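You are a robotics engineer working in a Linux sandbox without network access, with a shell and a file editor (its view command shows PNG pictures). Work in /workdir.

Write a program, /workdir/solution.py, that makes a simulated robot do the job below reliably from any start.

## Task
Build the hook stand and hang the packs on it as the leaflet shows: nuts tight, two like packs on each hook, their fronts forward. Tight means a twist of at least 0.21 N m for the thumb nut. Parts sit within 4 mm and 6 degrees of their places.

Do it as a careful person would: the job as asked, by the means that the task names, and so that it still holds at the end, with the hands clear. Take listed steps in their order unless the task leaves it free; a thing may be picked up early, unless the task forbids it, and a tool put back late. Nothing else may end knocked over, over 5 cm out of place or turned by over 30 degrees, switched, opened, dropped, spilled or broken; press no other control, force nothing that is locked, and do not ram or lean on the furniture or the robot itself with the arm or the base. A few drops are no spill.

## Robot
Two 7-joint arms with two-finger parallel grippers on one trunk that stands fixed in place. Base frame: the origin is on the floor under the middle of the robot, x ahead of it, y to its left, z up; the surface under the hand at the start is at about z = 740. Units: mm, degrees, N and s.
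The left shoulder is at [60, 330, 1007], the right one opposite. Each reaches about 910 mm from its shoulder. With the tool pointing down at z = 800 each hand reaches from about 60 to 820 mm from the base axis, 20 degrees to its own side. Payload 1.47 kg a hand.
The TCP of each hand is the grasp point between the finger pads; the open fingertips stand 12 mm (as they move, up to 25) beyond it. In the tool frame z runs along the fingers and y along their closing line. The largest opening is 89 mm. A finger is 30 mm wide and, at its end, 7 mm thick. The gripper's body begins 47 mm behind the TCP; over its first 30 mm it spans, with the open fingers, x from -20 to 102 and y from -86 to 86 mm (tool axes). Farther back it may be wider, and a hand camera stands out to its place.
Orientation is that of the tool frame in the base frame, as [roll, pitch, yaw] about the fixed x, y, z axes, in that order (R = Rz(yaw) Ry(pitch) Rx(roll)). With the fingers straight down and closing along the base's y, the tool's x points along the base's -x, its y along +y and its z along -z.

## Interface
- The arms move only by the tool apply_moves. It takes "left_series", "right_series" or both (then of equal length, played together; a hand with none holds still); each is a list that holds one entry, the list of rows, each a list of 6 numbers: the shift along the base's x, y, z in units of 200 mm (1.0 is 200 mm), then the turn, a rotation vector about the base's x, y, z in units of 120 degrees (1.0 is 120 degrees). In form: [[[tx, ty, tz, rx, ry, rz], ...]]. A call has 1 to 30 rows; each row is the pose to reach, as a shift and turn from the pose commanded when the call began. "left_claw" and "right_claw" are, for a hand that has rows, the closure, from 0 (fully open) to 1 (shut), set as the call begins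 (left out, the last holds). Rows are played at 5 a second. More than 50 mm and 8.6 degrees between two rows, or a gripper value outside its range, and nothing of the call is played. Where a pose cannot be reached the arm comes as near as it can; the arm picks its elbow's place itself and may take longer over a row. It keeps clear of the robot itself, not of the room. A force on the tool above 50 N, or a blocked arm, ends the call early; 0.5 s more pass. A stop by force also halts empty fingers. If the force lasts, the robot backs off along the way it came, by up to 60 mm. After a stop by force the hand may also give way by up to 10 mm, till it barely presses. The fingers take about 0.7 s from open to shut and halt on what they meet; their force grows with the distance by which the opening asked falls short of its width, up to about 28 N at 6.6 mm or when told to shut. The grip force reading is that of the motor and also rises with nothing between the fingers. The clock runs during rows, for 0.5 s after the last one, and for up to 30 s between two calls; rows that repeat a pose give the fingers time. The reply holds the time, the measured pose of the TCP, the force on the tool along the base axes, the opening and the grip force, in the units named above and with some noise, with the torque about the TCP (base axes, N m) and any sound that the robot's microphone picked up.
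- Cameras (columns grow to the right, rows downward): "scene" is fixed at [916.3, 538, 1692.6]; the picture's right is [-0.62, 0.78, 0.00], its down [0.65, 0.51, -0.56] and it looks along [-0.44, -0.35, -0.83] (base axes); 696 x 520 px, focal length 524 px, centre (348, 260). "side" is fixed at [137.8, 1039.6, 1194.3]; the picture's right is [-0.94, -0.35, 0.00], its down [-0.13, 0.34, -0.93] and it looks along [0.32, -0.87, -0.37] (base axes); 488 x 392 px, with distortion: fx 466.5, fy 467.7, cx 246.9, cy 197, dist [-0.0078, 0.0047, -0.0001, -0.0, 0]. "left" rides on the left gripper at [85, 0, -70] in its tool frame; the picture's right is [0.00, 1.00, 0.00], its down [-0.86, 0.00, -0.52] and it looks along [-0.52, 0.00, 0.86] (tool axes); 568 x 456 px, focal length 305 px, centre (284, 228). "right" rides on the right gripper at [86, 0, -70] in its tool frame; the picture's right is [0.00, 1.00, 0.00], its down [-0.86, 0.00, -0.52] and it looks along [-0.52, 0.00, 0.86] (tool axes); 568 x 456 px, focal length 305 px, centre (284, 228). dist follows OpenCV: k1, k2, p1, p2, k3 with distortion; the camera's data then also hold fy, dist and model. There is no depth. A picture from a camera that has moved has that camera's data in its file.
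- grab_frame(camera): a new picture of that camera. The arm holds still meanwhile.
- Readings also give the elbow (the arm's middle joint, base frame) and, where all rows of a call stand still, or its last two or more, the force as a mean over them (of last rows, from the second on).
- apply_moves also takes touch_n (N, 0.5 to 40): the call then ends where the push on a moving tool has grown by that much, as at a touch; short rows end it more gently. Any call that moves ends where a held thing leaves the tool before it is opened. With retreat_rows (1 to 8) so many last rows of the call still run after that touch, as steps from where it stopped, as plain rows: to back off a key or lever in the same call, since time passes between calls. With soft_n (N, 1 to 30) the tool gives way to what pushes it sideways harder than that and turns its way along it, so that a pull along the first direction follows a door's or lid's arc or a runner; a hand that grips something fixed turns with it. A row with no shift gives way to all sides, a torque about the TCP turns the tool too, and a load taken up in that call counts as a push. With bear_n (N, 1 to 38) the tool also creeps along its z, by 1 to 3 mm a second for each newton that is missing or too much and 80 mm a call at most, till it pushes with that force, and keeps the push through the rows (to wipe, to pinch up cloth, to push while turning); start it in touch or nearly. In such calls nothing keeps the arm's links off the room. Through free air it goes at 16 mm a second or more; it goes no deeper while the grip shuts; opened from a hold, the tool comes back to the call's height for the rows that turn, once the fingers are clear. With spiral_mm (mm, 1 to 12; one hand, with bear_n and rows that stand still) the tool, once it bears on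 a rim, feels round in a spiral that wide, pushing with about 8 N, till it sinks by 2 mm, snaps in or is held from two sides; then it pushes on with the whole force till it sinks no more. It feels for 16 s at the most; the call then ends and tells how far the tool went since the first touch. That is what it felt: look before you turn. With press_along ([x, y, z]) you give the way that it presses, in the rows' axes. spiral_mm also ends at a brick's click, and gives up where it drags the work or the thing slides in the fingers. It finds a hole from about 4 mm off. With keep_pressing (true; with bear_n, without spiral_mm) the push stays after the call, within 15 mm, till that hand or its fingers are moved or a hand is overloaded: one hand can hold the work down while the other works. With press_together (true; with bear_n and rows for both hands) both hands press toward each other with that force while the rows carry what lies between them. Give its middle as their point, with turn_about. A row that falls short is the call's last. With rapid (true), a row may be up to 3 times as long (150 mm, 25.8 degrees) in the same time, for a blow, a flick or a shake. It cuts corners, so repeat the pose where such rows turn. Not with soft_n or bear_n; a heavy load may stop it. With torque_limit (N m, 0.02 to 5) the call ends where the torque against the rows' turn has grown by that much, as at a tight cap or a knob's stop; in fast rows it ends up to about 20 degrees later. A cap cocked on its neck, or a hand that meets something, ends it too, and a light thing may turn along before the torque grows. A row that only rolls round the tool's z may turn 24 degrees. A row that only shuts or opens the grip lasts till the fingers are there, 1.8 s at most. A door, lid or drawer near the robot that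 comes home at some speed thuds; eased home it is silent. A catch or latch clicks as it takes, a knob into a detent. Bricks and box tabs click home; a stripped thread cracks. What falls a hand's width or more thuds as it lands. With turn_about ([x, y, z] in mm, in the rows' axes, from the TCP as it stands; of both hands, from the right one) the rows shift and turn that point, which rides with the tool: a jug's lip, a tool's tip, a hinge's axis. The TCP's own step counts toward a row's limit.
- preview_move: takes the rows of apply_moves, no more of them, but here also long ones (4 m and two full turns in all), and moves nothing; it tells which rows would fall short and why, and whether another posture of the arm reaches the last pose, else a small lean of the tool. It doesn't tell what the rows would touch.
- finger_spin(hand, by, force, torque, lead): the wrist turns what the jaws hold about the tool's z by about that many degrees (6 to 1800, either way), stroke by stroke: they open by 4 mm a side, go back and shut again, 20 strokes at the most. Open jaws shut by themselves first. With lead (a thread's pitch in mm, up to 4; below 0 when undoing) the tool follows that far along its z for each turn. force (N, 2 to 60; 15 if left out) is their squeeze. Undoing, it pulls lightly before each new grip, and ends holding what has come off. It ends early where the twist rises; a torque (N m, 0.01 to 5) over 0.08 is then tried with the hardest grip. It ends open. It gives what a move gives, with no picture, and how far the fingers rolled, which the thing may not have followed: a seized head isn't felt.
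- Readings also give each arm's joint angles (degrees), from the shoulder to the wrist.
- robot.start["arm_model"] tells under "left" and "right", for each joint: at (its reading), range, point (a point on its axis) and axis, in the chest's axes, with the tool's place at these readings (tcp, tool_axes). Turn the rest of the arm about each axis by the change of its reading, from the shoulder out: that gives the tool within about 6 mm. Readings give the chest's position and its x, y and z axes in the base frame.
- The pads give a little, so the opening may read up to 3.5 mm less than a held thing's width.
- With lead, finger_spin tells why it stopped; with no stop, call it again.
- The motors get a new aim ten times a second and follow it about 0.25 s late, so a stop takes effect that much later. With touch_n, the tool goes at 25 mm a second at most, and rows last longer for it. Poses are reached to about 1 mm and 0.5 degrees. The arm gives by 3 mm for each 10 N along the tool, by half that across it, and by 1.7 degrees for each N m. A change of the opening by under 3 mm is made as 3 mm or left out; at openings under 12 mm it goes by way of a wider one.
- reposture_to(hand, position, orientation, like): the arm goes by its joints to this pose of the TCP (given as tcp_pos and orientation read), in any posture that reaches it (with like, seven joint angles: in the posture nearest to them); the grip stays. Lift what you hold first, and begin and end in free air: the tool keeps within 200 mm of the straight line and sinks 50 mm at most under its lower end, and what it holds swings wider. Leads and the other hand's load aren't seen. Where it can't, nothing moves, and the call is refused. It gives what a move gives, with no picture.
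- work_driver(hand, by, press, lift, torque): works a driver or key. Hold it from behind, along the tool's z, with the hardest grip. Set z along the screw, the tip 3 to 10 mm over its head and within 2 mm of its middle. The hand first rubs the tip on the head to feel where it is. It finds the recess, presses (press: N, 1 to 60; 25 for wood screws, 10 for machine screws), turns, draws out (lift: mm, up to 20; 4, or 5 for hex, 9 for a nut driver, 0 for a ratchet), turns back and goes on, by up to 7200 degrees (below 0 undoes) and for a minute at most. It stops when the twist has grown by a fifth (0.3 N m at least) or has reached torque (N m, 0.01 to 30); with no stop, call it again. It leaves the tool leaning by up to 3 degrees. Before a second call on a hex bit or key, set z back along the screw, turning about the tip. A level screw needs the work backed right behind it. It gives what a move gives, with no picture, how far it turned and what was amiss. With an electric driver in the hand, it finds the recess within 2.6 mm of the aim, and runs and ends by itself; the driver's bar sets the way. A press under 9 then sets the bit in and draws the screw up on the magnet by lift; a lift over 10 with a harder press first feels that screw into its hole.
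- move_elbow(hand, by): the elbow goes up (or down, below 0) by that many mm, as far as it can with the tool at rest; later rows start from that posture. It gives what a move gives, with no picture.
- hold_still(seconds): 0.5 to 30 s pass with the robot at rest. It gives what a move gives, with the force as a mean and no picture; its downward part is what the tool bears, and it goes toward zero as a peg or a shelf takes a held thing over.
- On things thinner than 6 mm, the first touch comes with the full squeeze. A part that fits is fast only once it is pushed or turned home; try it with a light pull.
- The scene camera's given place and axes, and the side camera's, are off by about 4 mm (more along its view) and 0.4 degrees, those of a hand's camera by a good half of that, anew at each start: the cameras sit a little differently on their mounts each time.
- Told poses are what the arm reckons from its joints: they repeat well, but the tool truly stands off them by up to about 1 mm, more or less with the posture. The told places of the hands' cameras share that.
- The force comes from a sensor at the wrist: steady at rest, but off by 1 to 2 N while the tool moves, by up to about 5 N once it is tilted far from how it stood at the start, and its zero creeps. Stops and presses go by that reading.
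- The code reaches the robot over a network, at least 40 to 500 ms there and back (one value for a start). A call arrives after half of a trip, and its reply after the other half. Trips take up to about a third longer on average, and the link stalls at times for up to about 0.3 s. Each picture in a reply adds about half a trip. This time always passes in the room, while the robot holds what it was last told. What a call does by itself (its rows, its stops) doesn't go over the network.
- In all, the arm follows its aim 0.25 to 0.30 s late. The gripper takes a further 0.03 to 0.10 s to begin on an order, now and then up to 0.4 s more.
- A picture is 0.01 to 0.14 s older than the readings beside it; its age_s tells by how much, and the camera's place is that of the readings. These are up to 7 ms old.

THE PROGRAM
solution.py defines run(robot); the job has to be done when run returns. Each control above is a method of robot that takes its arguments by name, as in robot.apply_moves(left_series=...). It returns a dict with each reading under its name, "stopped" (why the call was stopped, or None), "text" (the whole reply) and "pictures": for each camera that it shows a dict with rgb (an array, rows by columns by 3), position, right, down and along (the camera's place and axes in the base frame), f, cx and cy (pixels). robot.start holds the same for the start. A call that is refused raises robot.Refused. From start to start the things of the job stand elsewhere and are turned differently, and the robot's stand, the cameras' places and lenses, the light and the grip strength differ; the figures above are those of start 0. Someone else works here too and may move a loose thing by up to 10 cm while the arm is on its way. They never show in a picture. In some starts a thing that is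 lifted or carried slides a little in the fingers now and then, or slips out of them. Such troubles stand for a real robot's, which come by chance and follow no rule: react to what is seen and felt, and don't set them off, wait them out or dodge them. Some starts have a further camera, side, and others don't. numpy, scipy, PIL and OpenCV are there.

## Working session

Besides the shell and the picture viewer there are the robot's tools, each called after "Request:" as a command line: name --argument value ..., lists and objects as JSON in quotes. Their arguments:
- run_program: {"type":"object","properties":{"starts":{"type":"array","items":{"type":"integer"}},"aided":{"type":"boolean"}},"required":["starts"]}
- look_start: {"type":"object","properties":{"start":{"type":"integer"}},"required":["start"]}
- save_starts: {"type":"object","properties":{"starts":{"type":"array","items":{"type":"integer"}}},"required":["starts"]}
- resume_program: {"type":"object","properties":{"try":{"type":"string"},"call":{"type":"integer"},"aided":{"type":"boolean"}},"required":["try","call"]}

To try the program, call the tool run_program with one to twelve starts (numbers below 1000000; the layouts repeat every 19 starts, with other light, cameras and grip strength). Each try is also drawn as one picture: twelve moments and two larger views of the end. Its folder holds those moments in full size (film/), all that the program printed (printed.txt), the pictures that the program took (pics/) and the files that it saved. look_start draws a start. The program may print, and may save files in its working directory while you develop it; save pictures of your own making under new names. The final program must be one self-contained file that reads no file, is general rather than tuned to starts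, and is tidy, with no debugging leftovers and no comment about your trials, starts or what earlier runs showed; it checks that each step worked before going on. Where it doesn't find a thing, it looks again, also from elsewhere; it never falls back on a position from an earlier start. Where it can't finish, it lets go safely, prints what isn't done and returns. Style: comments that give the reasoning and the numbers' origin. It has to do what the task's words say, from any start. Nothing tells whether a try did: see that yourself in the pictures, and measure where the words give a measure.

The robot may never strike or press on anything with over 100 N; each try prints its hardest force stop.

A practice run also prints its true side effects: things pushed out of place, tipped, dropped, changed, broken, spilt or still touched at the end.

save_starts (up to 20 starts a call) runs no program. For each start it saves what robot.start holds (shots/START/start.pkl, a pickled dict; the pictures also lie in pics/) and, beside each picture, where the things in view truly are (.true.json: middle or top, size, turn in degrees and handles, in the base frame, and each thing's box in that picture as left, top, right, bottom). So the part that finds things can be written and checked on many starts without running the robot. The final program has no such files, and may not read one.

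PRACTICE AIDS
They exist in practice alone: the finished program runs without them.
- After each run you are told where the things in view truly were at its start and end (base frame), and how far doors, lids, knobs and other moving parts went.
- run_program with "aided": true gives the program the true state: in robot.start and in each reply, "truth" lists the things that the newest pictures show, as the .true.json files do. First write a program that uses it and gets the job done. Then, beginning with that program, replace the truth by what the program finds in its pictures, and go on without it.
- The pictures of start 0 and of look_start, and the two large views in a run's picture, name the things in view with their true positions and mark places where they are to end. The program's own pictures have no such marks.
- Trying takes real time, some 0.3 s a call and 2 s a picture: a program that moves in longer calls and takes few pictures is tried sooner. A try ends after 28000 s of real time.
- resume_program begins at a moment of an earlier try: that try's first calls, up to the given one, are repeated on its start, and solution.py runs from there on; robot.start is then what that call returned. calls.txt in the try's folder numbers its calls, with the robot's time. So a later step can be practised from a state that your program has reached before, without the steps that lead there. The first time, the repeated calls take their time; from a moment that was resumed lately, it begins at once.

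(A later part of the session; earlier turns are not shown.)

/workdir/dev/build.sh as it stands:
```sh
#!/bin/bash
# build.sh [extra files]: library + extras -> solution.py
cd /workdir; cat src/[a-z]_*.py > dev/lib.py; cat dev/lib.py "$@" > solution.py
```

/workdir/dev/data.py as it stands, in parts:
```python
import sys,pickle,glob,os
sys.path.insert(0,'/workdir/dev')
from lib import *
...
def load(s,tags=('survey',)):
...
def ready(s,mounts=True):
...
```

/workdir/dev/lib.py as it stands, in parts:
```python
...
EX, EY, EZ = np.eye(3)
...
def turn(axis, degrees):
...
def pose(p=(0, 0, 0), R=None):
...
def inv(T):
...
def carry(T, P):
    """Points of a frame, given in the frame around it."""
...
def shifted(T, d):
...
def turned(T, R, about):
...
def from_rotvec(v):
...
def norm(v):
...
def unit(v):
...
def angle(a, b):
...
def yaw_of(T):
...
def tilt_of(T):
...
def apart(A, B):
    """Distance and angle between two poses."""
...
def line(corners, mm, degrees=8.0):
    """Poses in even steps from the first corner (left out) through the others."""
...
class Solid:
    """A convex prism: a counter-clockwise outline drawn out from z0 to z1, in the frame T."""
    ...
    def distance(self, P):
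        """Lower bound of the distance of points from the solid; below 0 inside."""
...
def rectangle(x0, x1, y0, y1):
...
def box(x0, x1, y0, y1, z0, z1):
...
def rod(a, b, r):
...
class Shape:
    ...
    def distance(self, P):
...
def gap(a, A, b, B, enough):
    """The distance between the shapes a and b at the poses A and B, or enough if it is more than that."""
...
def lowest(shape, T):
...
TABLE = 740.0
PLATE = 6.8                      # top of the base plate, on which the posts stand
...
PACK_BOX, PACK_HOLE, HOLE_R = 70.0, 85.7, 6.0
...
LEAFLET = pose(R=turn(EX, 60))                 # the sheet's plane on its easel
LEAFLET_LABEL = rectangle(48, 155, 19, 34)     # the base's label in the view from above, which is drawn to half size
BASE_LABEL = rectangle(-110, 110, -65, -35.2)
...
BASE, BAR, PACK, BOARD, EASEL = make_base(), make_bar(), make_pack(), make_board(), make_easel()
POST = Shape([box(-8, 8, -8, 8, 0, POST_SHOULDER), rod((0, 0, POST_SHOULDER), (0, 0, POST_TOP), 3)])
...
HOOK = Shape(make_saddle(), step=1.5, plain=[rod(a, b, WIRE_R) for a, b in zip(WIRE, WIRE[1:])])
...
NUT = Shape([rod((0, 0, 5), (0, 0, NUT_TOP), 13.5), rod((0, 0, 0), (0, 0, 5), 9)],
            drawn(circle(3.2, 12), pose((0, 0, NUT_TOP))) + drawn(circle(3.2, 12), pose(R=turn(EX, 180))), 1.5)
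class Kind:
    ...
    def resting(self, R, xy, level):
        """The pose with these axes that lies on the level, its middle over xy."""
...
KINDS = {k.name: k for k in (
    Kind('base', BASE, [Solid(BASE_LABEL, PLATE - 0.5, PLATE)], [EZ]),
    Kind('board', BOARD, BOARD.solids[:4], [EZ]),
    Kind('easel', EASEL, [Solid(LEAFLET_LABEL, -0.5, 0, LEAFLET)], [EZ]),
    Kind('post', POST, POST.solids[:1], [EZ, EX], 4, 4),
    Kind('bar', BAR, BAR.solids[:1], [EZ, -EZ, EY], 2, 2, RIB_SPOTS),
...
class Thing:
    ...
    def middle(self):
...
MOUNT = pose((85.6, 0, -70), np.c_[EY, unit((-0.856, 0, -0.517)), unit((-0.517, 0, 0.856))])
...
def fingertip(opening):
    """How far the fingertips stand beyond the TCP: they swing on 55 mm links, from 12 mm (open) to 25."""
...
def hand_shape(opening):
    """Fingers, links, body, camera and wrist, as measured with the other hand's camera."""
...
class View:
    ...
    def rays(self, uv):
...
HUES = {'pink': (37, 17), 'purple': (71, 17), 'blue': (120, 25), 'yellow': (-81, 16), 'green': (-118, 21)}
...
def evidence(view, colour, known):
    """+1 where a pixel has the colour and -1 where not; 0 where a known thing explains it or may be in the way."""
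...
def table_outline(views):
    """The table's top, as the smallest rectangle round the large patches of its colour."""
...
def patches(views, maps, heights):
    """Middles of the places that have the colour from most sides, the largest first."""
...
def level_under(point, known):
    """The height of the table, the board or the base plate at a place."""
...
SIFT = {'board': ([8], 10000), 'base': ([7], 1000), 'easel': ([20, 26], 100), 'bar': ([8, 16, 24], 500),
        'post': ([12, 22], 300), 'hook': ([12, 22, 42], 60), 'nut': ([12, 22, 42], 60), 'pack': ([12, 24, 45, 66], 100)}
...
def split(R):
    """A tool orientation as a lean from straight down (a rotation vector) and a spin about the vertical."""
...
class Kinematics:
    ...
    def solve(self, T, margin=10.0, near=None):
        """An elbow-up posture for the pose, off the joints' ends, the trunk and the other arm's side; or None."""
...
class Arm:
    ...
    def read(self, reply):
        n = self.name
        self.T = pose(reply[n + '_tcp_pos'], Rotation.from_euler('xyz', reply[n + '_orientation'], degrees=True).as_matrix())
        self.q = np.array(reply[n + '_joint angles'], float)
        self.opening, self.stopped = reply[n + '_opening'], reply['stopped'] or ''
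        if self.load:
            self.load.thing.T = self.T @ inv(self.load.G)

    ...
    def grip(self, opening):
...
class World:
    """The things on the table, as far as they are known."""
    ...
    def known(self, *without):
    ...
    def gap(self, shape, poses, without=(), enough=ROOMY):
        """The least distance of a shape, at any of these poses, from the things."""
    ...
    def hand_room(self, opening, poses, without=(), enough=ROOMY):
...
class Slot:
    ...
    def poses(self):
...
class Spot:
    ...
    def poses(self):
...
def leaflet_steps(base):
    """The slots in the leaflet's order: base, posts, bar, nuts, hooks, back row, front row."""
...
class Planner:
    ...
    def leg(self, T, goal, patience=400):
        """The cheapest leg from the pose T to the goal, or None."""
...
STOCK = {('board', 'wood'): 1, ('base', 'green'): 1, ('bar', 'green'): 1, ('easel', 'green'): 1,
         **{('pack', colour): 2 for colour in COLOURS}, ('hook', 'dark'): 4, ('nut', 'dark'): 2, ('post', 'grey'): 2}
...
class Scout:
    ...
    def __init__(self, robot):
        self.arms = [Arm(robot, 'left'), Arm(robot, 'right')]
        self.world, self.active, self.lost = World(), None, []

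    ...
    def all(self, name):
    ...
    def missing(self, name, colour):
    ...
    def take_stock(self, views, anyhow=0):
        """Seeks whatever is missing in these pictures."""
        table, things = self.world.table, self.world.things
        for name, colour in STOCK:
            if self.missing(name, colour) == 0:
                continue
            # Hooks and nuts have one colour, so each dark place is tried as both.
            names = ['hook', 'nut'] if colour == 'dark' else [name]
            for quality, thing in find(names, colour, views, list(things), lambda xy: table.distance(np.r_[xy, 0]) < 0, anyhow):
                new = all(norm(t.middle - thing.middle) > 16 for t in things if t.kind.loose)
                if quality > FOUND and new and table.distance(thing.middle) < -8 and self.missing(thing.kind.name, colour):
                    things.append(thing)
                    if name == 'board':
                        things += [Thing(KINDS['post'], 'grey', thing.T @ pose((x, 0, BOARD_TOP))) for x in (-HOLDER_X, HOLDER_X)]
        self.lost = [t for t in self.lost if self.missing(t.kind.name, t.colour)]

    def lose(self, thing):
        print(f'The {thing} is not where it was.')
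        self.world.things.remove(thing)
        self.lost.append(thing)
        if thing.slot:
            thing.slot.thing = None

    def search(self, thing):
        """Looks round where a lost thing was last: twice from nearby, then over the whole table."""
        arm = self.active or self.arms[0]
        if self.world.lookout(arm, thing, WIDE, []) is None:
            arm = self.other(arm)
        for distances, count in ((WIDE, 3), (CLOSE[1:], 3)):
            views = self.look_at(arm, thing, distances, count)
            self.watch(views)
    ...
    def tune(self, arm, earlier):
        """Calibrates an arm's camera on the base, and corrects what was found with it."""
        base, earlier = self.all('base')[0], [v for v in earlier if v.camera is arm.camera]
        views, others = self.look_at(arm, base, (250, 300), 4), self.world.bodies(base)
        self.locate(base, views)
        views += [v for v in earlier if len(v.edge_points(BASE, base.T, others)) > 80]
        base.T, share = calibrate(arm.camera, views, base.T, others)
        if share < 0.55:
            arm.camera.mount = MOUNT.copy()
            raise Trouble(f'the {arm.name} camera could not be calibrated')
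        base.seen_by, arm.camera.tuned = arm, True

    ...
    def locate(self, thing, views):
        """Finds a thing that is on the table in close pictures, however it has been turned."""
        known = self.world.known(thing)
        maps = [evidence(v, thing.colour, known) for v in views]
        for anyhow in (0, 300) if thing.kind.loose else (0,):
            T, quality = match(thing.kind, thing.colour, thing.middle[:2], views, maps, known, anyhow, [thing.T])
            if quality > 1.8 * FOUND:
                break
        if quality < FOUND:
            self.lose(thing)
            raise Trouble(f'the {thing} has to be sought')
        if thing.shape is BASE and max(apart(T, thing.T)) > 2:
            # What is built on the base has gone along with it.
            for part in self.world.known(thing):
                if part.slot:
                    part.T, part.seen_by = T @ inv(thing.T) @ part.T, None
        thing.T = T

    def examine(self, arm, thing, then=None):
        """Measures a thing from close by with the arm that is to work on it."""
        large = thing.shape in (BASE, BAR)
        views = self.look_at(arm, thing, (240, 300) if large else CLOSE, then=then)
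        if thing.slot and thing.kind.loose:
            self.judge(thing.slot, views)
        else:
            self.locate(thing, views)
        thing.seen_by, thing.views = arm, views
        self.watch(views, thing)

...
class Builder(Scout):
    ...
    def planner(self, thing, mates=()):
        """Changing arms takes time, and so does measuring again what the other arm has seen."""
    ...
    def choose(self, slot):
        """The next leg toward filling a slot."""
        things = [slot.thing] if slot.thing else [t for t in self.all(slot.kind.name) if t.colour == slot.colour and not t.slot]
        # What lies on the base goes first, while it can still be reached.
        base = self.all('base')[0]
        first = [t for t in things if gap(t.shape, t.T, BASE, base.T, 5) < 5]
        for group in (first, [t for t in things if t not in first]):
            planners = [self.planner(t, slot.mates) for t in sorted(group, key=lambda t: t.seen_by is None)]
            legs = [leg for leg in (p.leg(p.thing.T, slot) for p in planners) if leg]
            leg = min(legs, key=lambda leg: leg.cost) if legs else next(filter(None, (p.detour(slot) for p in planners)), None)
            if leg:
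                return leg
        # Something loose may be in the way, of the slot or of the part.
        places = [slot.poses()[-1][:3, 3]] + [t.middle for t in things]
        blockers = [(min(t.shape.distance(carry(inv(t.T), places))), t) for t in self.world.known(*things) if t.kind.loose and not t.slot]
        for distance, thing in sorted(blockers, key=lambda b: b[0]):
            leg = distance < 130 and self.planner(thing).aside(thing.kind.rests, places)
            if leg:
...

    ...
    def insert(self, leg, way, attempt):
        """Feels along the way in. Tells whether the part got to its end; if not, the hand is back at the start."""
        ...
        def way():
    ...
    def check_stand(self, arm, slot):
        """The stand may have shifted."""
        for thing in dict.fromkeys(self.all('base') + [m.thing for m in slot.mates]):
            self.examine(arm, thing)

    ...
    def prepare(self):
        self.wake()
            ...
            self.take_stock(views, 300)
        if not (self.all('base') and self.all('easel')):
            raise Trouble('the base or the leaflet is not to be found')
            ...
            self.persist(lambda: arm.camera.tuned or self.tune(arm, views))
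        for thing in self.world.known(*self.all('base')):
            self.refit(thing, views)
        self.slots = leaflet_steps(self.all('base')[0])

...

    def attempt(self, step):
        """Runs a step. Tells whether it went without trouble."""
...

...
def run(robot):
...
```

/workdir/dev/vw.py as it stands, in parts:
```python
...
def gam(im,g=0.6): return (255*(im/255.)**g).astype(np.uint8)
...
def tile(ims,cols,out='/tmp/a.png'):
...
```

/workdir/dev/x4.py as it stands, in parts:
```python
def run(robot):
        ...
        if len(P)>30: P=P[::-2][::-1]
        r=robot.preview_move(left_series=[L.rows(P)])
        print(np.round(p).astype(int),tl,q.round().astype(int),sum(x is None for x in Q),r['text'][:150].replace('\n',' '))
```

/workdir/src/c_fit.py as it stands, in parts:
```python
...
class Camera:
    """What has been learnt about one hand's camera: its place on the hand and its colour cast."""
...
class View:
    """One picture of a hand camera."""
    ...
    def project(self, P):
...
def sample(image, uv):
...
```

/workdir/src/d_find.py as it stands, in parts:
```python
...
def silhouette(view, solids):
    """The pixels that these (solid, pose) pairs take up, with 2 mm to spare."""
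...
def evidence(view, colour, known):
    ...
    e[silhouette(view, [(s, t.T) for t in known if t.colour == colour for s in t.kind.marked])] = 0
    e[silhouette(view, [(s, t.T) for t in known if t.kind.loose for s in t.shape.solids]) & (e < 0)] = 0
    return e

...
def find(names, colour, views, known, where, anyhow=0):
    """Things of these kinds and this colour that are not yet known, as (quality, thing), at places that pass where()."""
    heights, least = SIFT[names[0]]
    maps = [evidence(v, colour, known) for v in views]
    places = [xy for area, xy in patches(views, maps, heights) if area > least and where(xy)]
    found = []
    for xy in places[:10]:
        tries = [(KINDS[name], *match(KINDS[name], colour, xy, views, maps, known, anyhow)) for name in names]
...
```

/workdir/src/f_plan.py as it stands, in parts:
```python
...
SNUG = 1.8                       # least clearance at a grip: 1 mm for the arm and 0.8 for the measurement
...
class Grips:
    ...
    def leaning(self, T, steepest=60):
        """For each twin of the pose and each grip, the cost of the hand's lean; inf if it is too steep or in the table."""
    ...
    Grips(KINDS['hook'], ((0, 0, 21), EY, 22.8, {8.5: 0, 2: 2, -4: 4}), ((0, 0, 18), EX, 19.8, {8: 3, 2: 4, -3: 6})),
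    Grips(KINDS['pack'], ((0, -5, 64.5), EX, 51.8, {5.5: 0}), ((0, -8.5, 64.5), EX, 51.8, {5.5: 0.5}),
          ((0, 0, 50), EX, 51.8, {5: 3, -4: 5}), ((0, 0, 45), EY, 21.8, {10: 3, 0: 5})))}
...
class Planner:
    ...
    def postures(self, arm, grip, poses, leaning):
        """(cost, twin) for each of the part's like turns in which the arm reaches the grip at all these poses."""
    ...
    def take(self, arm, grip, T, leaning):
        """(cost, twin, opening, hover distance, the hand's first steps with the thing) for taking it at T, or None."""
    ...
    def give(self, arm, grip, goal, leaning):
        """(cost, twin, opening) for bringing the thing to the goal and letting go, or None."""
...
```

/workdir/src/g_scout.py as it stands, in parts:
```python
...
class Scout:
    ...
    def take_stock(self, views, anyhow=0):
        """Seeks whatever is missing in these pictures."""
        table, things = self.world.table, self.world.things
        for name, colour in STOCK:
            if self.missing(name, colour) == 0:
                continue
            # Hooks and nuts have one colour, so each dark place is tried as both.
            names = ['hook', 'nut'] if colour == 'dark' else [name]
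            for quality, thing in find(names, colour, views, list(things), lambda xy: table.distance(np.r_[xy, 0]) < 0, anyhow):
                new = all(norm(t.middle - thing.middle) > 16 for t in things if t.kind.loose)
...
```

```bash
cd /workdir && python3 - <<'E'
p='/workdir/src/g_scout.py'; s=open(p).read()
s=s.replace("self.world, self.active, self.lost = World(), None, []","self.world, self.active, self.lost, self.base = World(), None, [], None")
s=s.replace("""                    things.append(thing)
                    if name == 'board':""","""                    if name == 'base':
                        self.base = self.base or thing
                        self.shift_stand(thing.T)
                    things.append(self.base if name == 'base' else thing)
                    if name == 'board':""")
s=s.replace("""        self.lost.append(thing)
        if thing.slot:
            thing.slot.thing = None
""","""        self.lost.append(thing)
        if thing.slot and thing.kind.loose:
            thing.slot.thing = None

    def shift_stand(self, T):
        \"\"\"What is built on the base has gone along with it.\"\"\"
        for part in self.world.known(self.base):
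            if part.slot:
                part.T, part.seen_by = T @ inv(self.base.T) @ part.T, None
        self.base.T = T
""")
s=s.replace("""        if thing.shape is BASE and max(apart(T, thing.T)) > 2:
            # What is built on the base has gone along with it.
            for part in self.world.known(thing):
                if part.slot:
                    part.T, part.seen_by = T @ inv(thing.T) @ part.T, None
        thing.T = T""","""        if thing is self.base and max(apart(T, thing.T)) > 2:
            self.shift_stand(T)
        thing.T = T""")
s=s.replace("base, earlier = self.all('base')[0], [","base, earlier = self.base, [")
s=s.replace("thing.seen_by, thing.views = arm, views","thing.seen_by = arm")
open(p,'w').write(s)
p='/workdir/src/h_build.py'; s=open(p).read()
s=s.replace("""        base = self.all('base')[0]
        first = [t for t in things if gap(t.shape, t.T, BASE, base.T, 5) < 5]""","""        first = [t for t in things if gap(t.shape, t.T, BASE, self.base.T, 5) < 5]""")
s=s.replace("dict.fromkeys(self.all('base') + [","dict.fromkeys([self.base] + [")
s=s.replace("if not (self.all('base') and self.all('easel')):","if not (self.base and self.all('easel')):")
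s=s.replace("self.world.known(*self.all('base'))","self.world.known(self.base)").replace("leaflet_steps(self.all('base')[0])","leaflet_steps(self.base)")
a=s.index("        base = self.all('base')\n        if self.slots and base"); b=s.index("    def attempt(")
s=s[:a]+"\n"+s[b:]
open(p,'w').write(s)
E
dev/build.sh
cat > dev/mkworlds.py <<'E'
import sys,time; sys.path.insert(0,'/workdir/dev')
from data import *
for s in map(int,sys.argv[1:]):
    d,c,vs=ready(s); vs=[v for v in vs if v.tag=='survey']; t0=time.time()
    class R: start=d['start']
    B=Builder(R); B.world.table=table_outline(vs); B.take_stock(vs)
    print(s,[k for k in STOCK if B.missing(*k)],round(time.time()-t0),flush=True)
    pickle.dump(dict(start=d['start'],table=B.world.table.V[:4,:2],things=[(t.kind.name,t.colour,t.T) for t in B.world.things]),open(f'/workdir/dev/world{s}.pkl','wb'))
E
export OMP_NUM_THREADS=1 OPENBLAS_NUM_THREADS=1
(python3 dev/mkworlds.py 0 1 2 3 4 6 8 > /tmp/w1.txt 2>&1 &) ; (python3 dev/mkworlds.py 9 12 13 14 16 17 18 > /tmp/w2.txt 2>&1 &)
cat > dev/mock.py <<'E'
"""offline stand-in for the robot: flat-shaded pictures, no real physics. usage: mock.py layout [slip prob] [seed]"""
import os; os.environ['OMP_NUM_THREADS']=os.environ['OPENBLAS_NUM_THREADS']='1'
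import sys,pickle,time; sys.path.insert(0,'/workdir/dev')
from lib import *
import lib
cv2.setNumThreads(1)
TAB=np.array([120,112,95.])
def hue(h,d,b=0): return TAB*np.exp(np.array([d*np.cos(np.radians(h)),0,d*np.sin(np.radians(h))])+b)
COL={k:hue(v[0],.65,-.25) for k,v in HUES.items()}
COL.update(wood=TAB*np.exp([.2,0,-.15])*.8,grey=TAB*np.exp([0,0,.15])*1.3,dark=np.array([25,25,27.]),white=TAB*np.exp([0,0,.12])*1.6)
def painted(t):
    n=t.kind.name; S=t.shape.solids
    if n=='base': return [(s,COL['white']*.85) for s in S]+[(Solid(BASE_LABEL,PLATE-.5,PLATE+.03),COL['green'])]+[(box(x-10.4,x+10.4,34.6,55.4,38,39.03),COL['white']*.45) for x in (-146,146)]
    if n=='easel': return [(S[0],COL['white']),(Solid(LEAFLET_LABEL,-.5,.3,LEAFLET),COL['green']),(Solid(rectangle(22,181,17,85.5),-.5,.1,LEAFLET),COL['white']*.7)]
    if n=='bar': return [(S[0],COL['green'])]+[(s,COL['white']) for s in S[1:]]
    if n=='hook': return [(s,COL['dark']) for s in S[:3]]+[(s,COL['white']*1.2) for s in S[3:]]
    if n=='pack': return [(s,COL[t.colour]) for s in S]+[(box(-25.9,25.9,10,10.95,0,70),COL['white']),(rod((0,-1.03,PACK_HOLE),(0,1.03,PACK_HOLE),6),TAB)]
    return [(s,COL[t.colour]) for s in S]
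class Refused(Exception): pass
class Mock:
    Refused=Refused
    def __init__(s,layout,slip=0,seed=0):
        w=pickle.load(open(f'/workdir/dev/world{layout}.pkl','rb')); s.start=w['start']; s.rng=np.random.default_rng(seed); s.slip=slip
        s.W=World(); s.W.things=[Thing(KINDS[n],c,T) for n,c,T in w['things']]; s.table=Solid(w['table'],700,740)
        s.paint={t:painted(t) for t in s.W.things}
        s.arms={n:Arm(s,n) for n in ('left','right')}; s.held={n:None for n in s.arms}; s.t=0; s.pics=0; s.calls=0; s.hits=0
        s.base=[t for t in s.W.things if t.shape is BASE][0]; s.slots=leaflet_steps(s.base); s.doom=None; s.moves=0
        s.uv=np.stack(np.meshgrid(np.arange(568.),np.arange(456.)),-1); s.d=np.concatenate([(s.uv-(283.5,227.5))/305,np.ones((456,568,1))],-1).astype(np.float32)
        s.noise=s.rng.normal(0,1.2,(456,568,3)).astype(np.float32)
    def reply(s,stopped=None):
        r=dict(stopped=stopped,text='',t=s.t); s.calls+=1
        for n,a in s.arms.items():
            r[n+'_tcp_pos']=a.T[:3,3].copy(); r[n+'_orientation']=Rotation.from_matrix(a.T[:3,:3]).as_euler('xyz',degrees=True); r[n+'_joint angles']=a.q; r[n+'_opening']=a.opening
        return r
    def grab_frame(s,camera):
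        a=s.arms[camera]; C=a.T@MOUNT; o=C[:3,3]; rays=s.d@C[:3,:3].T.astype(np.float32); s.pics+=1; s.t+=.3
        z=np.full((456,568),1e9,np.float32); im=np.empty((456,568,3),np.float32); im[:]=(70,50,20)
        items=[(s.table,TAB,np.eye(4))]+[(so,c,t.T) for t in s.W.things for so,c in s.paint[t]]+[(so,np.array([18,18,18.]),a.T) for so in hand_shape(a.opening)[1].solids]
        for so,c,T in items:
            q=carry(inv(C)@T,so.V)
            if q[:,2].max()<5: continue
            if q[:,2].min()<5: x0,y0,x1,y1=0,0,568,456
            else:
                uv=q[:,:2]/q[:,2:]*305+(283.5,227.5); x0,y0=np.maximum(uv.min(0).astype(int)-1,0); x1,y1=np.minimum(uv.max(0).astype(int)+2,(568,456))
                if x1<=x0 or y1<=y0: continue
            N=(so.N@T[:3,:3].T).astype(np.float32); room=(so.D-so.N@carry(inv(T),o)).astype(np.float32)
            R=rays[y0:y1,x0:x1]; near=np.zeros(R.shape[:2],np.float32); far=near+1e9; sh=near.copy()
            for n,r in zip(N,room):
                rate=R@n+np.float32(1e-12); t=r/rate; m=(rate<0)&(t>near); near[m]=t[m]; sh[m]=.78+.22*n[2]+.14*n[0]+.07*n[1]
                np.minimum(far,np.where(rate>0,t,1e9),out=far)
            m=(near<far)&(near>0)&(near<z[y0:y1,x0:x1]); z[y0:y1,x0:x1][m]=near[m]; im[y0:y1,x0:x1][m]=sh[m][:,None]*c
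        rgb=np.clip(cv2.GaussianBlur(im,(0,0),.7)+s.noise,0,255).astype(np.uint8); s.last=rgb
        return dict(pictures={camera:dict(rgb=rgb,f=305.,cx=284,cy=228,right=C[:3,0],down=C[:3,1],along=C[:3,2])})
    def seat(s,t):
        for sl in s.slots:
            if sl.kind is t.kind and all(m.thing for m in sl.mates) and sl.thing in (None,t):
                P=sl.poses()[-1]; d=(carry(t.T,(0,0,sl.height))-carry(P,(0,0,sl.height)))
                if norm(d[:2])<(12 if t.shape is PACK else 2.5) and tilt_of(t.T)<6 and -5<d[2]<12: return sl,P
        return None,None
    def fall(s,t,wild):
        xy=t.middle[:2]
        for k in range(300):
            R=max((R@S[:3,:3] for R in t.kind.rests for S in t.kind.twins),key=lambda R:R[2]@t.T[2,:3])
            R=from_rotvec(unit(np.cross(t.T[:3,:3]@R[2],EZ))*angle(t.T[:3,:3]@R[2],EZ))@t.T[:3,:3]
            if wild: R=turn(EZ,s.rng.uniform(0,360) if t.shape is not BAR else yaw_of(t.T)+s.rng.normal(0,10+k))@t.kind.rests[s.rng.integers(len(t.kind.rests))]
            p=xy+(s.rng.normal(0,15+k,2) if wild else 0); T=t.kind.resting(R,p,level_under(np.r_[p,0],s.W.things)+.02)
            if not wild or (s.W.gap(t.shape,[T],[t])>-.01 and s.table.distance(np.r_[p,720])<-19): break
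        if not wild and apart(T,t.T)[0]>3: print('   ## released from a height',t,np.round(apart(T,t.T),1))
        t.T=T
    def claw(s,n,w):
        a=s.arms[n]
        if s.held[n]:
            t,G,width=s.held[n]
            if w<width: return
            s.held[n]=None; s.doom=None; sl,P=s.seat(t)
            if sl:
                sl.thing=t; t.slot=sl; t.T=min((t.T@S for S in t.kind.alike),key=lambda S:apart(S,P)[1])
                if t.shape is not PACK: t.T=P
            else: s.fall(t,False)
        else:
            tip=fingertip(w)
            g=np.stack(np.meshgrid(np.arange(-15,15.1,2),np.arange(tip-43,tip,2)),-1).reshape(-1,2)
            for t in s.W.things:
                if not t.kind.loose or norm(t.middle-a.T[:3,3])>200 or w>=a.opening: continue
                y=np.arange(-a.opening/2,a.opening/2,.4); P=np.stack(np.broadcast_arrays(g[:,None,0],y[None],g[:,None,1]),-1)
                ins=(t.shape.distance(carry(inv(t.T)@a.T,P))<0).any(0)
                if ins.any() and np.ptp(y[ins])>w:
                    t.T=shifted(t.T,-a.T[:3,1]*(y[ins].min()+y[ins].max())/2); a.opening=np.ptp(y[ins]); s.held[n]=(t,inv(t.T)@a.T,a.opening); s.asked=w
                    if t.slot: t.slot.thing=None; t.slot=None
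                    s.doom=s.rng.integers(5,30) if s.rng.random()<s.slip else None
                    return
        a.opening=w
    def apply_moves(s,touch_n=None,**k):
        n='left' if 'left_series' in k else 'right'; a=s.arms[n]; rows=k[n+'_series'][0]; assert 1<=len(rows)<=30
        if n+'_claw' in k: s.claw(n,(1-k[n+'_claw'])*89)
        A=prev=a.aim; s.t+=.8; stop=None; hit=False
        for r in rows:
            T=pose(A[:3,3]+np.array(r[:3])*200,from_rotvec(np.array(r[3:])*120)@A[:3,:3]); d,w=apart(T,prev); prev=T
            if d>50 or w>8.6: raise Refused(f'row {d} {w}')
            s.t+=max(.2,d/25) if touch_n else .2
            q=a.joints.solve(T,-4,a.q)
            if q is None and abs(a.q[2])<30: print('   ## out of reach',n,T[:3,3].round(),a.q.round())
            a.q=a.q if q is None else q; a.aim=a.T=T; t=None
            if s.held[n]:
                t,G,_=s.held[n]; t.T=T@inv(G); sl,P=s.seat(t)
                up=(P[2,3]+(6 if t.shape is NUT else 0)-t.T[2,3]) if sl else level_under(t.middle,s.W.things)-lowest(t.shape,t.T)
                if up>0:
                    a.T=shifted(T,up*EZ); t.T=a.T@inv(G)
                    if up>3.3 and touch_n: a.aim=a.T; stop='force on the tool changed'; break
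                elif not touch_n and d>10 and s.W.gap(t.shape,[t.T],[t])<-1 and not hit: print('   ## load hits',t,t.T[:3,3].round()); hit=True; s.hits+=1
                if s.doom is not None:
                    s.doom-=1
                    if s.doom<0: s.held[n]=s.doom=None; s.fall(t,True); a.opening=s.asked; stop='the held thing left the tool'; print('   ## slip',t,t.middle.round(),'up',t.T[2,:3].round(1)); break
            room=s.W.hand_room(a.opening,[a.T],[t])
            if room<-.3 and not hit: print('   ## hand hits',n,round(room,1),a.T[:3,3].round()); hit=True; s.hits+=1
            if s.slip and not s.held[n] and s.moves<2 and s.rng.random()<.004:
                c=min((t for t in s.W.things if t.kind.loose and not t.slot and t.shape is not POST),key=lambda t:norm(t.middle-T[:3,3]),default=None)
                if c and norm(c.middle-T[:3,3])>130:
                    S=turned(shifted(c.T,np.r_[s.rng.uniform(-70,70,2),0]),turn(EZ,s.rng.uniform(-40,40)),c.middle)
                    if s.W.gap(c.shape,[S],[c])>10 and s.table.distance(np.r_[S[:2,3],720])<-19: c.T=S; s.moves+=1; print('   ## moved',c)
        return s.reply(stop)
    def reposture_to(s,hand,position,orientation,like=None):
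        a=s.arms[hand]; a.aim=a.T=pose(position,Rotation.from_euler('xyz',orientation,degrees=True).as_matrix()); a.q=np.array(like); s.t+=5; return s.reply()
    def finger_spin(s,hand,**k):
        a=s.arms[hand]; s.claw(hand,41); a.aim=a.T=shifted(a.T,-6*EZ); s.t+=150; return s.reply('the twist at the wrist rose to the torque asked for')
if __name__=='__main__':
    m=Mock(int(sys.argv[1]),float(sys.argv[2]) if len(sys.argv)>2 else 0,int(sys.argv[3]) if len(sys.argv)>3 else 0)
    tr=Builder.transfer
    def transfer(self,leg):
        a,b=leg.thing.T@leg.before@leg.grip.G,leg.goal.poses()[-1]@leg.after@leg.grip.G
        print(f"[{m.t:.0f}s cpu {time.process_time():.0f}] {leg.arm.name} {leg.thing} -> {getattr(leg.goal,'name','spot')} cost {leg.cost:.1f} tilts {angle(a[:3,2],-EZ):.0f} {angle(b[:3,2],-EZ):.0f}",flush=True); tr(self,leg)
    Builder.transfer=transfer
    lib.print=lambda *a: None if (' sits ' in a[0] and float(a[0].split(' sits ')[1].split()[0])<1.5) or a[0].startswith('review') else print(*a,flush=True)
    try: run(m)
    finally: cv2.imwrite('/tmp/mock.png',m.last[...,::-1])
    print('layout',sys.argv[1:],'sim',round(m.t),'pics',m.pics,'calls',m.calls,'cpu',round(time.process_time()),'hits',m.hits,'filled',sum(sl.thing is not None and sl.thing.colour==sl.colour for sl in m.slots))
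E
sleep 100; cat /tmp/w1.txt /tmp/w2.txt
```

```text
0 [] 41
1 [] 45
9 [] 44
12 [] 48
```

```bash
cd /workdir && sleep 215; cat /tmp/w1.txt /tmp/w2.txt; timeout 340 python3 dev/mock.py 0 2>&1 | tail -40
```

```text
0 [] 41
1 [] 45
2 [] 40
3 [] 43
4 [] 42
6 [] 45
8 [] 40
9 [] 44
12 [] 48
13 [] 46
14 [] 42
16 [('hook', 'dark')] 43
17 [('hook', 'dark')] 49
18 [] 37
[1610s cpu 141] left purple pack -> spot cost 0.1 tilts 0 0
[1636s cpu 143] left purple pack -> spot cost 0.1 tilts 0 0
[1662s cpu 145] left purple pack -> spot cost 0.1 tilts 0 0
[1687s cpu 148] left purple pack -> spot cost 0.1 tilts 0 0
[1713s cpu 150] left purple pack -> spot cost 0.1 tilts 0 0
[1739s cpu 152] left purple pack -> spot cost 0.1 tilts 0 0
[1765s cpu 154] left purple pack -> spot cost 0.1 tilts 0 0
[1790s cpu 157] left purple pack -> spot cost 0.1 tilts 0 0
[1816s cpu 159] left purple pack -> spot cost 0.1 tilts 0 0
[1842s cpu 161] left purple pack -> spot cost 0.1 tilts 0 0
[1868s cpu 163] left purple pack -> spot cost 0.1 tilts 0 0
[1894s cpu 166] left purple pack -> spot cost 0.1 tilts 0 0
[1920s cpu 168] left purple pack -> spot cost 0.1 tilts 0 0
[1945s cpu 171] left purple pack -> spot cost 0.1 tilts 0 0
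[1971s cpu 173] left purple pack -> spot cost 0.1 tilts 0 0
[1997s cpu 175] left purple pack -> spot cost 0.1 tilts 0 0
[2023s cpu 178] left purple pack -> spot cost 0.1 tilts 0 0
[2049s cpu 180] left purple pack -> spot cost 0.1 tilts 0 0
[2075s cpu 183] left purple pack -> spot cost 0.1 tilts 0 0
[2100s cpu 185] left purple pack -> spot cost 0.1 tilts 0 0
[2126s cpu 188] left purple pack -> spot cost 0.1 tilts 0 0
[2152s cpu 190] left purple pack -> spot cost 0.1 tilts 0 0
[2178s cpu 193] left purple pack -> spot cost 0.1 tilts 0 0
[2203s cpu 195] left purple pack -> spot cost 0.1 tilts 0 0
[2229s cpu 197] left purple pack -> spot cost 0.1 tilts 0 0
[2255s cpu 200] left purple pack -> spot cost 0.1 tilts 0 0
[2281s cpu 202] left purple pack -> spot cost 0.1 tilts 0 0
[2307s cpu 205] left purple pack -> spot cost 0.1 tilts 0 0
[2333s cpu 207] left purple pack -> spot cost 0.1 tilts 0 0
[2358s cpu 210] left purple pack -> spot cost 0.1 tilts 0 0
[2384s cpu 212] left purple pack -> spot cost 0.1 tilts 0 0
[2410s cpu 214] left purple pack -> spot cost 0.1 tilts 0 0
[2436s cpu 217] left purple pack -> spot cost 0.1 tilts 0 0
[2462s cpu 219] left purple pack -> spot cost 0.1 tilts 0 0
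[2488s cpu 221] left purple pack -> spot cost 0.1 tilts 0 0
[2514s cpu 224] left purple pack -> spot cost 0.1 tilts 0 0
[2540s cpu 226] left purple pack -> spot cost 0.1 tilts 0 0
Stopped: the hook 4 cannot be put in place.
Not done: hook 4, back pink pack, back yellow pack, back blue pack, back purple pack, front pink pack, front yellow pack, front blue pack, front purple pack.
layout ['0'] sim 2572 pics 366 calls 1014 cpu 228 hits 0 filled 8
```

```bash
cd /workdir && cat > dev/t_plan.py <<'E'
import os; os.environ['OMP_NUM_THREADS']=os.environ['OPENBLAS_NUM_THREADS']='1'
import sys,pickle,time; sys.path.insert(0,'/workdir/dev')
from lib import *
def builder(s):
    w=pickle.load(open(f'/workdir/dev/world{s}.pkl','rb'))
    class R: start=w['start']
    B=Builder(R); B.world.things=[Thing(KINDS[n],c,T) for n,c,T in w['things']]; B.world.table=Solid(w['table'],-1e4,1e4)
    B.base=B.all('base')[0]; B.slots=leaflet_steps(B.base); B.active=B.arms[0]
    for a in B.arms: a.aim=a.T=a.parking; a.q=a.joints.solve(a.T)
    return B
def tilts(leg):
    a,b=leg.thing.T@leg.before@leg.grip.G,leg.goal.poses()[-1]@leg.after@leg.grip.G
    return f"{angle(a[:3,2],-EZ):.0f}/{angle(b[:3,2],-EZ):.0f}"
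def fill(B,slot,out):
    for k in range(5):
        t0=time.time()
        try: leg=B.choose(slot)
        except Trouble: out.append(f'FAIL:{slot.name}({time.time()-t0:.0f}s)'); return False
        dt=time.time()-t0; tl=tilts(leg)
        out.append(f"{leg.arm.name[0].upper()}{leg.thing.kind.name[0] if leg.thing.shape is not POST else 'o'}{'' if leg.goal is slot else '>spot'}{leg.cost:.0f}"+('' if tl=='0/0' else f'[{tl}]')+(f'({dt:.0f}s)' if dt>1.5 else ''))
        B.active=leg.arm; leg.thing.T=leg.goal.poses()[-1]; leg.thing.seen_by=leg.arm
        for m in leg.goal.mates: m.thing.seen_by=leg.arm
        if leg.goal is slot: slot.thing=leg.thing; leg.thing.slot=slot; leg.thing.placed=True; return True
    out.append('LOOP:'+slot.name); return False
if __name__=='__main__':
    for s in map(int,sys.argv[1:]):
        B=builder(s); out=[]
        for slot in B.slots:
            if not fill(B,slot,out): break
        print(s,' '.join(out),flush=True)
E
python3 dev/t_plan.py 0 1 2 3 4 6 8 > /tmp/p1.txt & python3 dev/t_plan.py 9 12 13 14 18 > /tmp/p2.txt; wait; cat /tmp/p1.txt /tmp/p2.txt
python3 - <<'E'
import sys; sys.path.insert(0,'/workdir/dev')
from data import *
for s in (16,17):
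    w=pickle.load(open(f'dev/world{s}.pkl','rb')); d,c,vs=ready(s); vs=[v for v in vs if v.tag=='survey']
    th=[Thing(KINDS[n],c,T) for n,c,T in w['things']]; tab=Solid(w['table'],-1e4,1e4)
    print([t['centre'] for t in d['truth'] if 'saddle' in t['name']],[ (t.kind.name,t.middle.round()) for t in th if t.colour=='dark'])
    known=[t for t in th if t.colour!='dark']; maps=[evidence(v,'dark',known) for v in vs]
    print([(round(a),xy.round()) for a,xy in patches(vs,maps,SIFT['hook'][0]) if tab.distance(np.r_[xy,0])<0][:16])
E
```

```text
0 Lo5 Lo3 Lb5 Ln5 Ln6 Lh5 Lh5 Lh8[8/8] Lp>spot3 Lp>spot0 Lp>spot0 Lp>spot0 Lp>spot0 LOOP:hook 4
1 Lo5 Lo9[15/15] Lb5 Ln6 Rn16 Lh11(2s) Lh6(2s) Lh10(2s) Lh>spot15[23/22](4s) Lh7[15/15] Rp13[7/8] Rp>spot3(31s) Rp>spot3(33s) Rp>spot4(27s) FAIL:back yellow pack(23s)
2 Lo5 Lo10[22/22] Lb5 Ln6 Ln>spot6(2s) Rn12 Rh7(2s) Rh10(2s) Lh13 Lh12[15/15] Rp11[8/8] Rp>spot3(16s) Rp>spot3(15s) Rp>spot3(21s) Rp>spot0(20s) Rp>spot0(14s) LOOP:back yellow pack
3 Lo5 Lo3 Lb5 Ln6 Ln11 Lh5 Lh5 Lh6 Lh6 Rp13[7/8] Rp>spot3(17s) Rp>spot3(18s) FAIL:back yellow pack(26s)
4 Lo5 Lo14[30/30] Lb9[7/8] Ln6 Ln>spot9[8/8] Rn12 Lh11(2s) Lh10[7/8](4s) Lh>spot6(5s) Lh8[15/15](2s) Rp>spot10[7/8](2s) Rp>spot3(2s) FAIL:hook 4(1s)
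6 Lo5 Lo6[8/8] Lb5 Ln6 Rn16 Rh8 Lh14[8/8] Lh7[8/8] Rp>spot8 Rp>spot6[7/8] Rp>spot3 Rp>spot4 Rp>spot3 LOOP:hook 4
8 Lo5 Lo3 Lb5 Ln6 Ln4 Lh5(2s) Lh6[9/0](2s) FAIL:hook 3(2s)
9 Lo7 Lo3 Lb5 Ln>spot22[30/30](3s) Rn13 Ln>spot33[53/38] Ln2 Lh6 Lh6 Lh6 Lh10 Rp13[7/8] Rp>spot3(19s) Rp>spot3(22s) Rp>spot0(24s) Rp>spot0(23s) Rp>spot0(21s) LOOP:back yellow pack
12 Lo22[45/45](4s) Lo3 Lb11[15/15] Ln>spot4 Rn12 Ln9 Rh13[2/0](5s) Rh8[7/8] Rh12[14/15] Lh15 Lp>spot5(30s) Rp>spot8(16s) Rp>spot5[8/8](25s) Rp>spot5[8/8](19s) FAIL:back pink pack(16s)
13 Lo5 Lo14[30/30] Lb9[8/8] Ln6 Ln>spot29[53/38] Rn12 Lh10 Lh8 Lh14[15/15] Lh>spot27[38/53] Rh12 Rp8[8/8] Rp>spot5(10s) Rp>spot3(10s) Rp>spot0(10s) Rp>spot0(11s) Rp>spot0(12s) LOOP:back yellow pack
14 Lo5 Lo3 Lb5 Ln6 Ln5 Lh6 Lh6 Lh9 Rh>spot32[45/45](2s) Rh9[15/15] Rp8[8/8] Rp>spot3(13s) Rp>spot3(14s) Rp>spot3(12s) FAIL:back yellow pack(11s)
18 Lo11[22/22] Lo3 Lb5[2/0] Rn14 Ln9 Lh9[15/15] Lh5 Lh5 Lh7 Rp13[8/8] Rp>spot3(16s) Rp>spot3(18s) FAIL:back yellow pack(22s)
[[521.0, 234.0, 764.0], [634.0, 467.0, 756.0], [481.0, 311.0, 764.0], [521.0, 434.0, 764.0]] [('nut', array([456., 487., 749.])), ('hook', array([553., 251., 764.])), ('hook', array([537., 400., 764.])), ('nut', array([423., 161., 749.])), ('hook', array([605., 488., 755.]))]
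[(1059, array([ 973., -223.])), (1049, array([ 636., -351.])), (583, array([456., 487.])), (561, array([423., 161.])), (522, array([607., 487.])), (470, array([ 513., -493.])), (436, array([537., 402.])), (417, array([552., 251.])), (381, array([ 971., -427.])), (336, array([ 431., -421.])), (281, array([ 628., -254.])), (241, array([446., 314.])), (118, array([ 514., -264.])), (61, array([ 612., -163.])), (56, array([597., 127.])), (52, array([ 542., -334.]))]
[[608.0, 504.0, 756.0], [433.0, 432.0, 764.0], [412.0, 182.0, 756.0], [323.0, 310.0, 764.0]] [('nut', array([644., 177., 749.])), ('nut', array([479., 539., 749.])), ('hook', array([315., 345., 764.])), ('hook', array([443., 165., 756.])), ('hook', array([585., 475., 756.]))]
[(957, array([ 923., -228.])), (759, array([919., 232.])), (672, array([ 915., -497.])), (626, array([479., 538.])), (558, array([643., 177.])), (554, array([587., 475.])), (499, array([442., 165.])), (488, array([315., 345.])), (351, array([ 681., -371.])), (309, array([ 550., -451.])), (231, array([ 309., -306.])), (225, array([396., 433.])), (205, array([ 502., -201.])), (194, array([555., 333.])), (181, array([555., 400.])), (180, array([ 463., -317.]))]
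```

```bash
cd /workdir && cat dev/m3.py | head -40; python3 - <<'E'
import pickle
for f in ('exp1','exp2'):
    d=pickle.load(open(f'/workdir/dev/{f}.pkl','rb')); print(f,type(d),len(d))
    L=d if isinstance(d,list) else d.get('log',d)
    try:
        print([ (l.get('tag') if isinstance(l,dict) else l[0]) for l in L]); print(L[0].keys() if isinstance(L[0],dict) else '')
    except Exception as e: print(e,list(d)[:40])
E
```

```text
import sys; sys.path.insert(0,'dev')
from fitlib import *
log=pickle.load(open('dev/exp1.pkl','rb')); W=[V(l) for l in log]
cal=pickle.load(open('dev/cal0b.pkl','rb'))
for v in W: v.set(cal[v.hand])
H=flat_pose(361.56,522.47,740,62.19)
ims=[ortho(W[23],H@pose(R=np.c_[-EY,EZ,-EX]),-15,95,-8,25,.12),ortho(W[25],H@pose(R=np.c_[-EY,EZ,-EX]),-15,95,-8,25,.12),ortho(W[26],H@pose((0,0,6),np.c_[-EY,EX,EZ]),-15,95,-12,12,.12)]
U=flat_pose(275,373,740,128)
# nut from view 25
v=W[25]
def tri(obs):
    A=0;b=0
    for v,u in obs:
        d=unit(v.T[:3,:3]@np.r_[(np.array(u)-v.c)/v.f,1]); M=np.eye(3)-np.outer(d,d); A=A+M; b=b+M@v.T[:3,3]
    return np.linalg.solve(A,b)
cu=lambda x,y:(284+110-x/1.8,228+110-y/1.8)
p=tri([(W[25],cu(1515-1188,509-396)),(W[26],cu(1941-1584,434-396)),(W[29],cu(859-792,1055-792)),(W[30],cu(1558-1188,981-792))]); print(p)
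N=flat_pose(p[0],p[1],740,60)
a=ortho(W[25],N@pose(R=np.c_[-EY,EZ,-EX]),-22,22,-15,35,.12); b=ortho(W[26],N@pose((0,0,p[2]-740)),-22,22,-25,25,.12)
ims.append(np.hstack([a,b]))
A=np.vstack([cv2.copyMakeBorder(i,0,0,0,920-i.shape[1],0) for i in ims])
# leaflet
v=W[45]; im=v.rgb
B=cv2.resize(gam(im)[::-1,::-1][130:300,20:480],None,fx=2.3,fy=2.3,interpolation=cv2.INTER_CUBIC)
C=ortho(W[30],flat_pose(555,415,748,-90),-70,150,-160,50,.3)
tile([A,np.vstack([B,cv2.copyMakeBorder(C,0,0,0,B.shape[1]-C.shape[1],0)])],2)
exp1 <class 'list'> 46
['base', 'base', 'base', 'base', 'base', 'base', 'base', 'socket', 'socket', 'socket', 'socket', 'socket', 'bar', 'bar', 'bar', 'bar', 'bar', 'hookup', 'hookup', 'hookup', 'hookup', 'hookup', 'hook', 'hook', 'hook', 'hook', 'hook', 'post', 'post', 'post', 'post', 'post', 'base', 'base', 'base', 'base', 'base', 'base', 'base', 'pack', 'pack', 'pack', 'pack', 'pack', 'leaf', 'leaf']
dict_keys(['tag', 'hand', 'pic', 'read'])
exp2 <class 'list'> 20
['side', 'side', 'front', 'own', 'front', 'own', 'front', 'own', 'front', 'own', 'front', 'own', 'front', 'own', 'front', 'own', 'front', 'own', 'far', 'far']
dict_keys(['tag', 'hand', 'pic', 'open', 'read'])
```

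```bash
cd /workdir && python3 - <<'E'
import sys; sys.path.insert(0,'dev')
from data import *
L=pickle.load(open('dev/exp2.pkl','rb'))
def TT(r,n): return pose(r[n+'_tcp_pos'],Rotation.from_euler('xyz',r[n+'_orientation'],degrees=True).as_matrix())
ims=[]
for l in L:
    if l['tag']!='front': continue
    n=l['hand']; o='left' if n=='right' else 'right'; r=l['read']
    cam=Camera(); cam.mount=MOUNT@(pose([-0.96,1.88,-8.48],from_rotvec([-0.27,-0.06,-0.1])) if n=='left' else pose([0.57,1.84,-4.74],from_rotvec([-0.01,0.15,-0.09])))
    v=View(cam,l['pic'],r[n+'_tcp_pos'],r[n+'_opening']); H=TT(r,o); w=r[o+'_opening']; c=carry(inv(H),v.origin); print(w,c.round())
    if 50<w<75 or 15<w<25:
        Y,Z=np.meshgrid(np.arange(-60,60,.25),np.arange(-50,35,.25)); x=15*np.sign(c[0])
        im=gam(sample(v.rgb,v.project(carry(H,np.stack([np.full_like(Y,x),Y,Z],-1)))),.45)
        for s in hand_shape(w)[0].solids[:6]:
            for a,b,*_ in s.edges: cv2.line(im,tuple(np.int32((s.V[a,1:]+(60,50))*4)),tuple(np.int32((s.V[b,1:]+(60,50))*4)),(255,0,0),1) if s.V[:,1].mean()>0 else 0
        ims.append(im)
tile(ims[:2],2)
E
```

```text
88.9 [ 435.   24. -117.]
71.0 [ 435.   24. -117.]
56.2 [ 435.   24. -117.]
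51.9 [ 435.   24. -117.]
35.9 [ 435.   24. -117.]
17.9 [ 435.   24. -117.]
8.2 [ 435.   24. -117.]
0.0 [ 435.   24. -117.]
```

View /tmp/a.png

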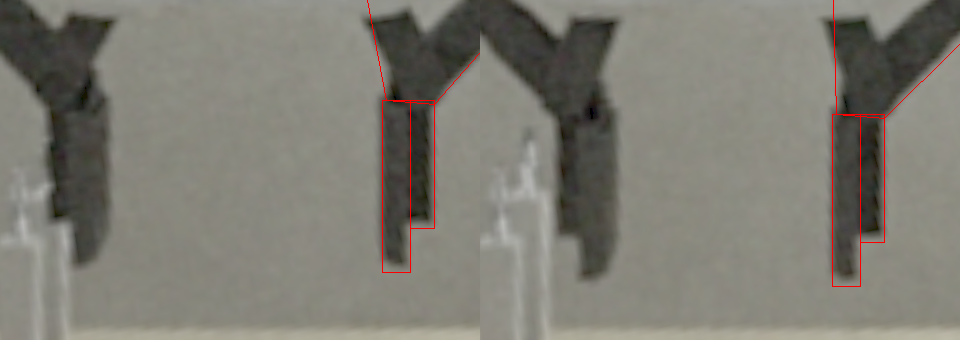

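```bash
cd /workdir && python3 - <<'E'
p='/workdir/src/f_plan.py'; s=open(p).read()
s=s.replace("((0, -5, 64.5), EX, 51.8, {5.5: 0}), ((0, -8.5, 64.5), EX, 51.8, {5.5: 0.5}),","((0, -5, 64.5), EX, 51.8, {10: 0, 4: 0.5}), ((0, -9, 64.5), EX, 51.8, {4: 1}),")
open(p,'w').write(s)
p='/workdir/src/d_find.py'; s=open(p).read()
s=s.replace("""    e[silhouette(view, [(s, t.T) for t in known if t.kind.loose for s in t.shape.solids]) & (e < 0)] = 0
""","""    # Any thing has dark places, so there the dark colour tells nothing either way.
    e[silhouette(view, [(s, t.T) for t in known if t.kind.loose for s in t.shape.solids]) & ((e < 0) | (colour == 'dark'))] = 0
""")
s=s.replace("""    places = [xy for area, xy in patches(views, maps, heights) if area > least and where(xy)]
    found = []
    for xy in places[:10]:""","""    places = [xy for area, xy in patches(views, maps, heights) if area > least and where(np.r_[xy, TABLE + 10])]
    found = []
    for xy in places[:12]:""").replace("at places that pass where().","at points that pass where().")
open(p,'w').write(s)
p='/workdir/src/g_scout.py'; s=open(p).read()
s=s.replace("""        table, things = self.world.table, self.world.things
        for name""","""        table, things = self.world.table, self.world.things

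        def where(p):
            return table.distance(p) < 0 and all(t.shape.distance(carry(inv(t.T), p)) > 0 for t in things if t.shape in (EASEL, PACK))

        for name""").replace("list(things), lambda xy: table.distance(np.r_[xy, 0]) < 0, anyhow)","list(things), where, anyhow)")
open(p,'w').write(s)
E
dev/build.sh; (python3 dev/mkworlds.py 16 17 > /tmp/w2.txt 2>&1 &)
cat > /tmp/dbg.py <<'E'
import sys; sys.path.insert(0,'/workdir/dev')
from t_plan import *
from collections import Counter
for s in (0,4,6,8):
    B=builder(s); out=[]
    for slot in B.slots[:8]: fill(B,slot,out)
    for th in [t for t in B.all('hook') if not t.slot]:
        print(s,th.T[:3,3].round(),'up',th.T[2,:3].round(2),'yaw',round(yaw_of(th.T)),'near',sorted((round(gap(HOOK,th.T,t.shape,t.T,200)),str(t)) for t in B.world.known(th))[:3])
        P=B.planner(th); here=P.grips.leaning(th.T); c=Counter()
        for i in np.flatnonzero(np.isfinite(here[0])):
            g=P.grips.all[i]; ax='y' if g.width>21 else 'x'
            for arm in B.arms:
                tool=th.T@g.G
                if gap(hand_shape(g.width+4)[0],g.G,HOOK,np.eye(4),2)<1.3: r='self'
                elif arm.joints.solve(tool) is None: r='ik'
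                elif not P.postures(arm,g,[th.T],here[:,i]): r='armroom'
                elif P.room(g.width+7,[tool])<SNUG: r='room'
                else: r='ok' if P.take(arm,g,th.T,here[:,i]) else 'exit'
                c[arm.name[0],ax,r]+=1
        print('  ',dict(c))
        slot=B.slots[8]; there=P.grips.leaning(slot.poses()[-1])
        print('   gives',Counter(a.name for i in np.flatnonzero(np.isfinite(there[0])) for a in B.arms if P.give(a,P.grips.all[i],slot,there[:,i])))
E
python3 /tmp/dbg.py; cat /tmp/w2.txt
```

```text
0 [288. 383. 751.] up [ 0. -1.  0.] yaw 127 near [(1, 'board'), (142, 'base'), (200, 'bar')]
   {('l', 'x', 'ik'): 14, ('r', 'x', 'ik'): 16, ('l', 'x', 'self'): 28, ('r', 'x', 'self'): 28, ('l', 'x', 'room'): 2}
   gives Counter({'right': 69, 'left': 56})
4 [718. -26. 740.] up [-0. -0.  1.] yaw 81 near [(18, 'base'), (26, 'easel'), (100, 'bar')]
   {('l', 'y', 'ik'): 60, ('r', 'y', 'ik'): 42, ('l', 'y', 'room'): 6, ('l', 'y', 'self'): 10, ('r', 'y', 'self'): 10, ('l', 'y', 'exit'): 4, ('l', 'y', 'armroom'): 5, ('l', 'y', 'ok'): 3, ('r', 'y', 'armroom'): 8, ('r', 'y', 'room'): 28, ('l', 'x', 'ik'): 43, ('r', 'x', 'ik'): 43, ('l', 'x', 'room'): 32, ('r', 'x', 'room'): 37, ('l', 'x', 'armroom'): 5}
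   gives Counter({'right': 56, 'left': 14})
6 [ 349. -522.  751.] up [ 1.   -0.03  0.08] yaw -22 near [(-10, 'purple pack'), (54, 'yellow pack'), (86, 'pink pack')]
   {('l', 'y', 'ik'): 20, ('r', 'y', 'ik'): 14, ('l', 'y', 'self'): 31, ('r', 'y', 'self'): 31, ('r', 'y', 'room'): 6}
   gives Counter({'right': 70, 'left': 38})
8 [344. 303. 748.] up [-0.  0.  1.] yaw -134 near [(0, 'board'), (49, 'hook'), (118, 'base')]
   {('l', 'y', 'room'): 53, ('r', 'y', 'ik'): 78, ('l', 'y', 'ik'): 24, ('l', 'y', 'self'): 12, ('r', 'y', 'self'): 12, ('l', 'y', 'exit'): 1, ('l', 'x', 'room'): 36, ('r', 'x', 'ik'): 90, ('l', 'x', 'ik'): 54}
   gives Counter({'right': 70, 'left': 50})
8 [393. 246. 748.] up [-0. -0.  1.] yaw 116 near [(0, 'board'), (49, 'hook'), (72, 'base')]
   {('l', 'y', 'room'): 74, ('r', 'y', 'room'): 52, ('r', 'y', 'ik'): 24, ('l', 'y', 'self'): 12, ('r', 'y', 'self'): 12, ('l', 'y', 'ik'): 2, ('l', 'y', 'armroom'): 2, ('r', 'y', 'armroom'): 2, ('l', 'x', 'room'): 81, ('r', 'x', 'room'): 53, ('r', 'x', 'ik'): 37, ('l', 'x', 'ik'): 9}
   gives Counter({'right': 70, 'left': 50})
```

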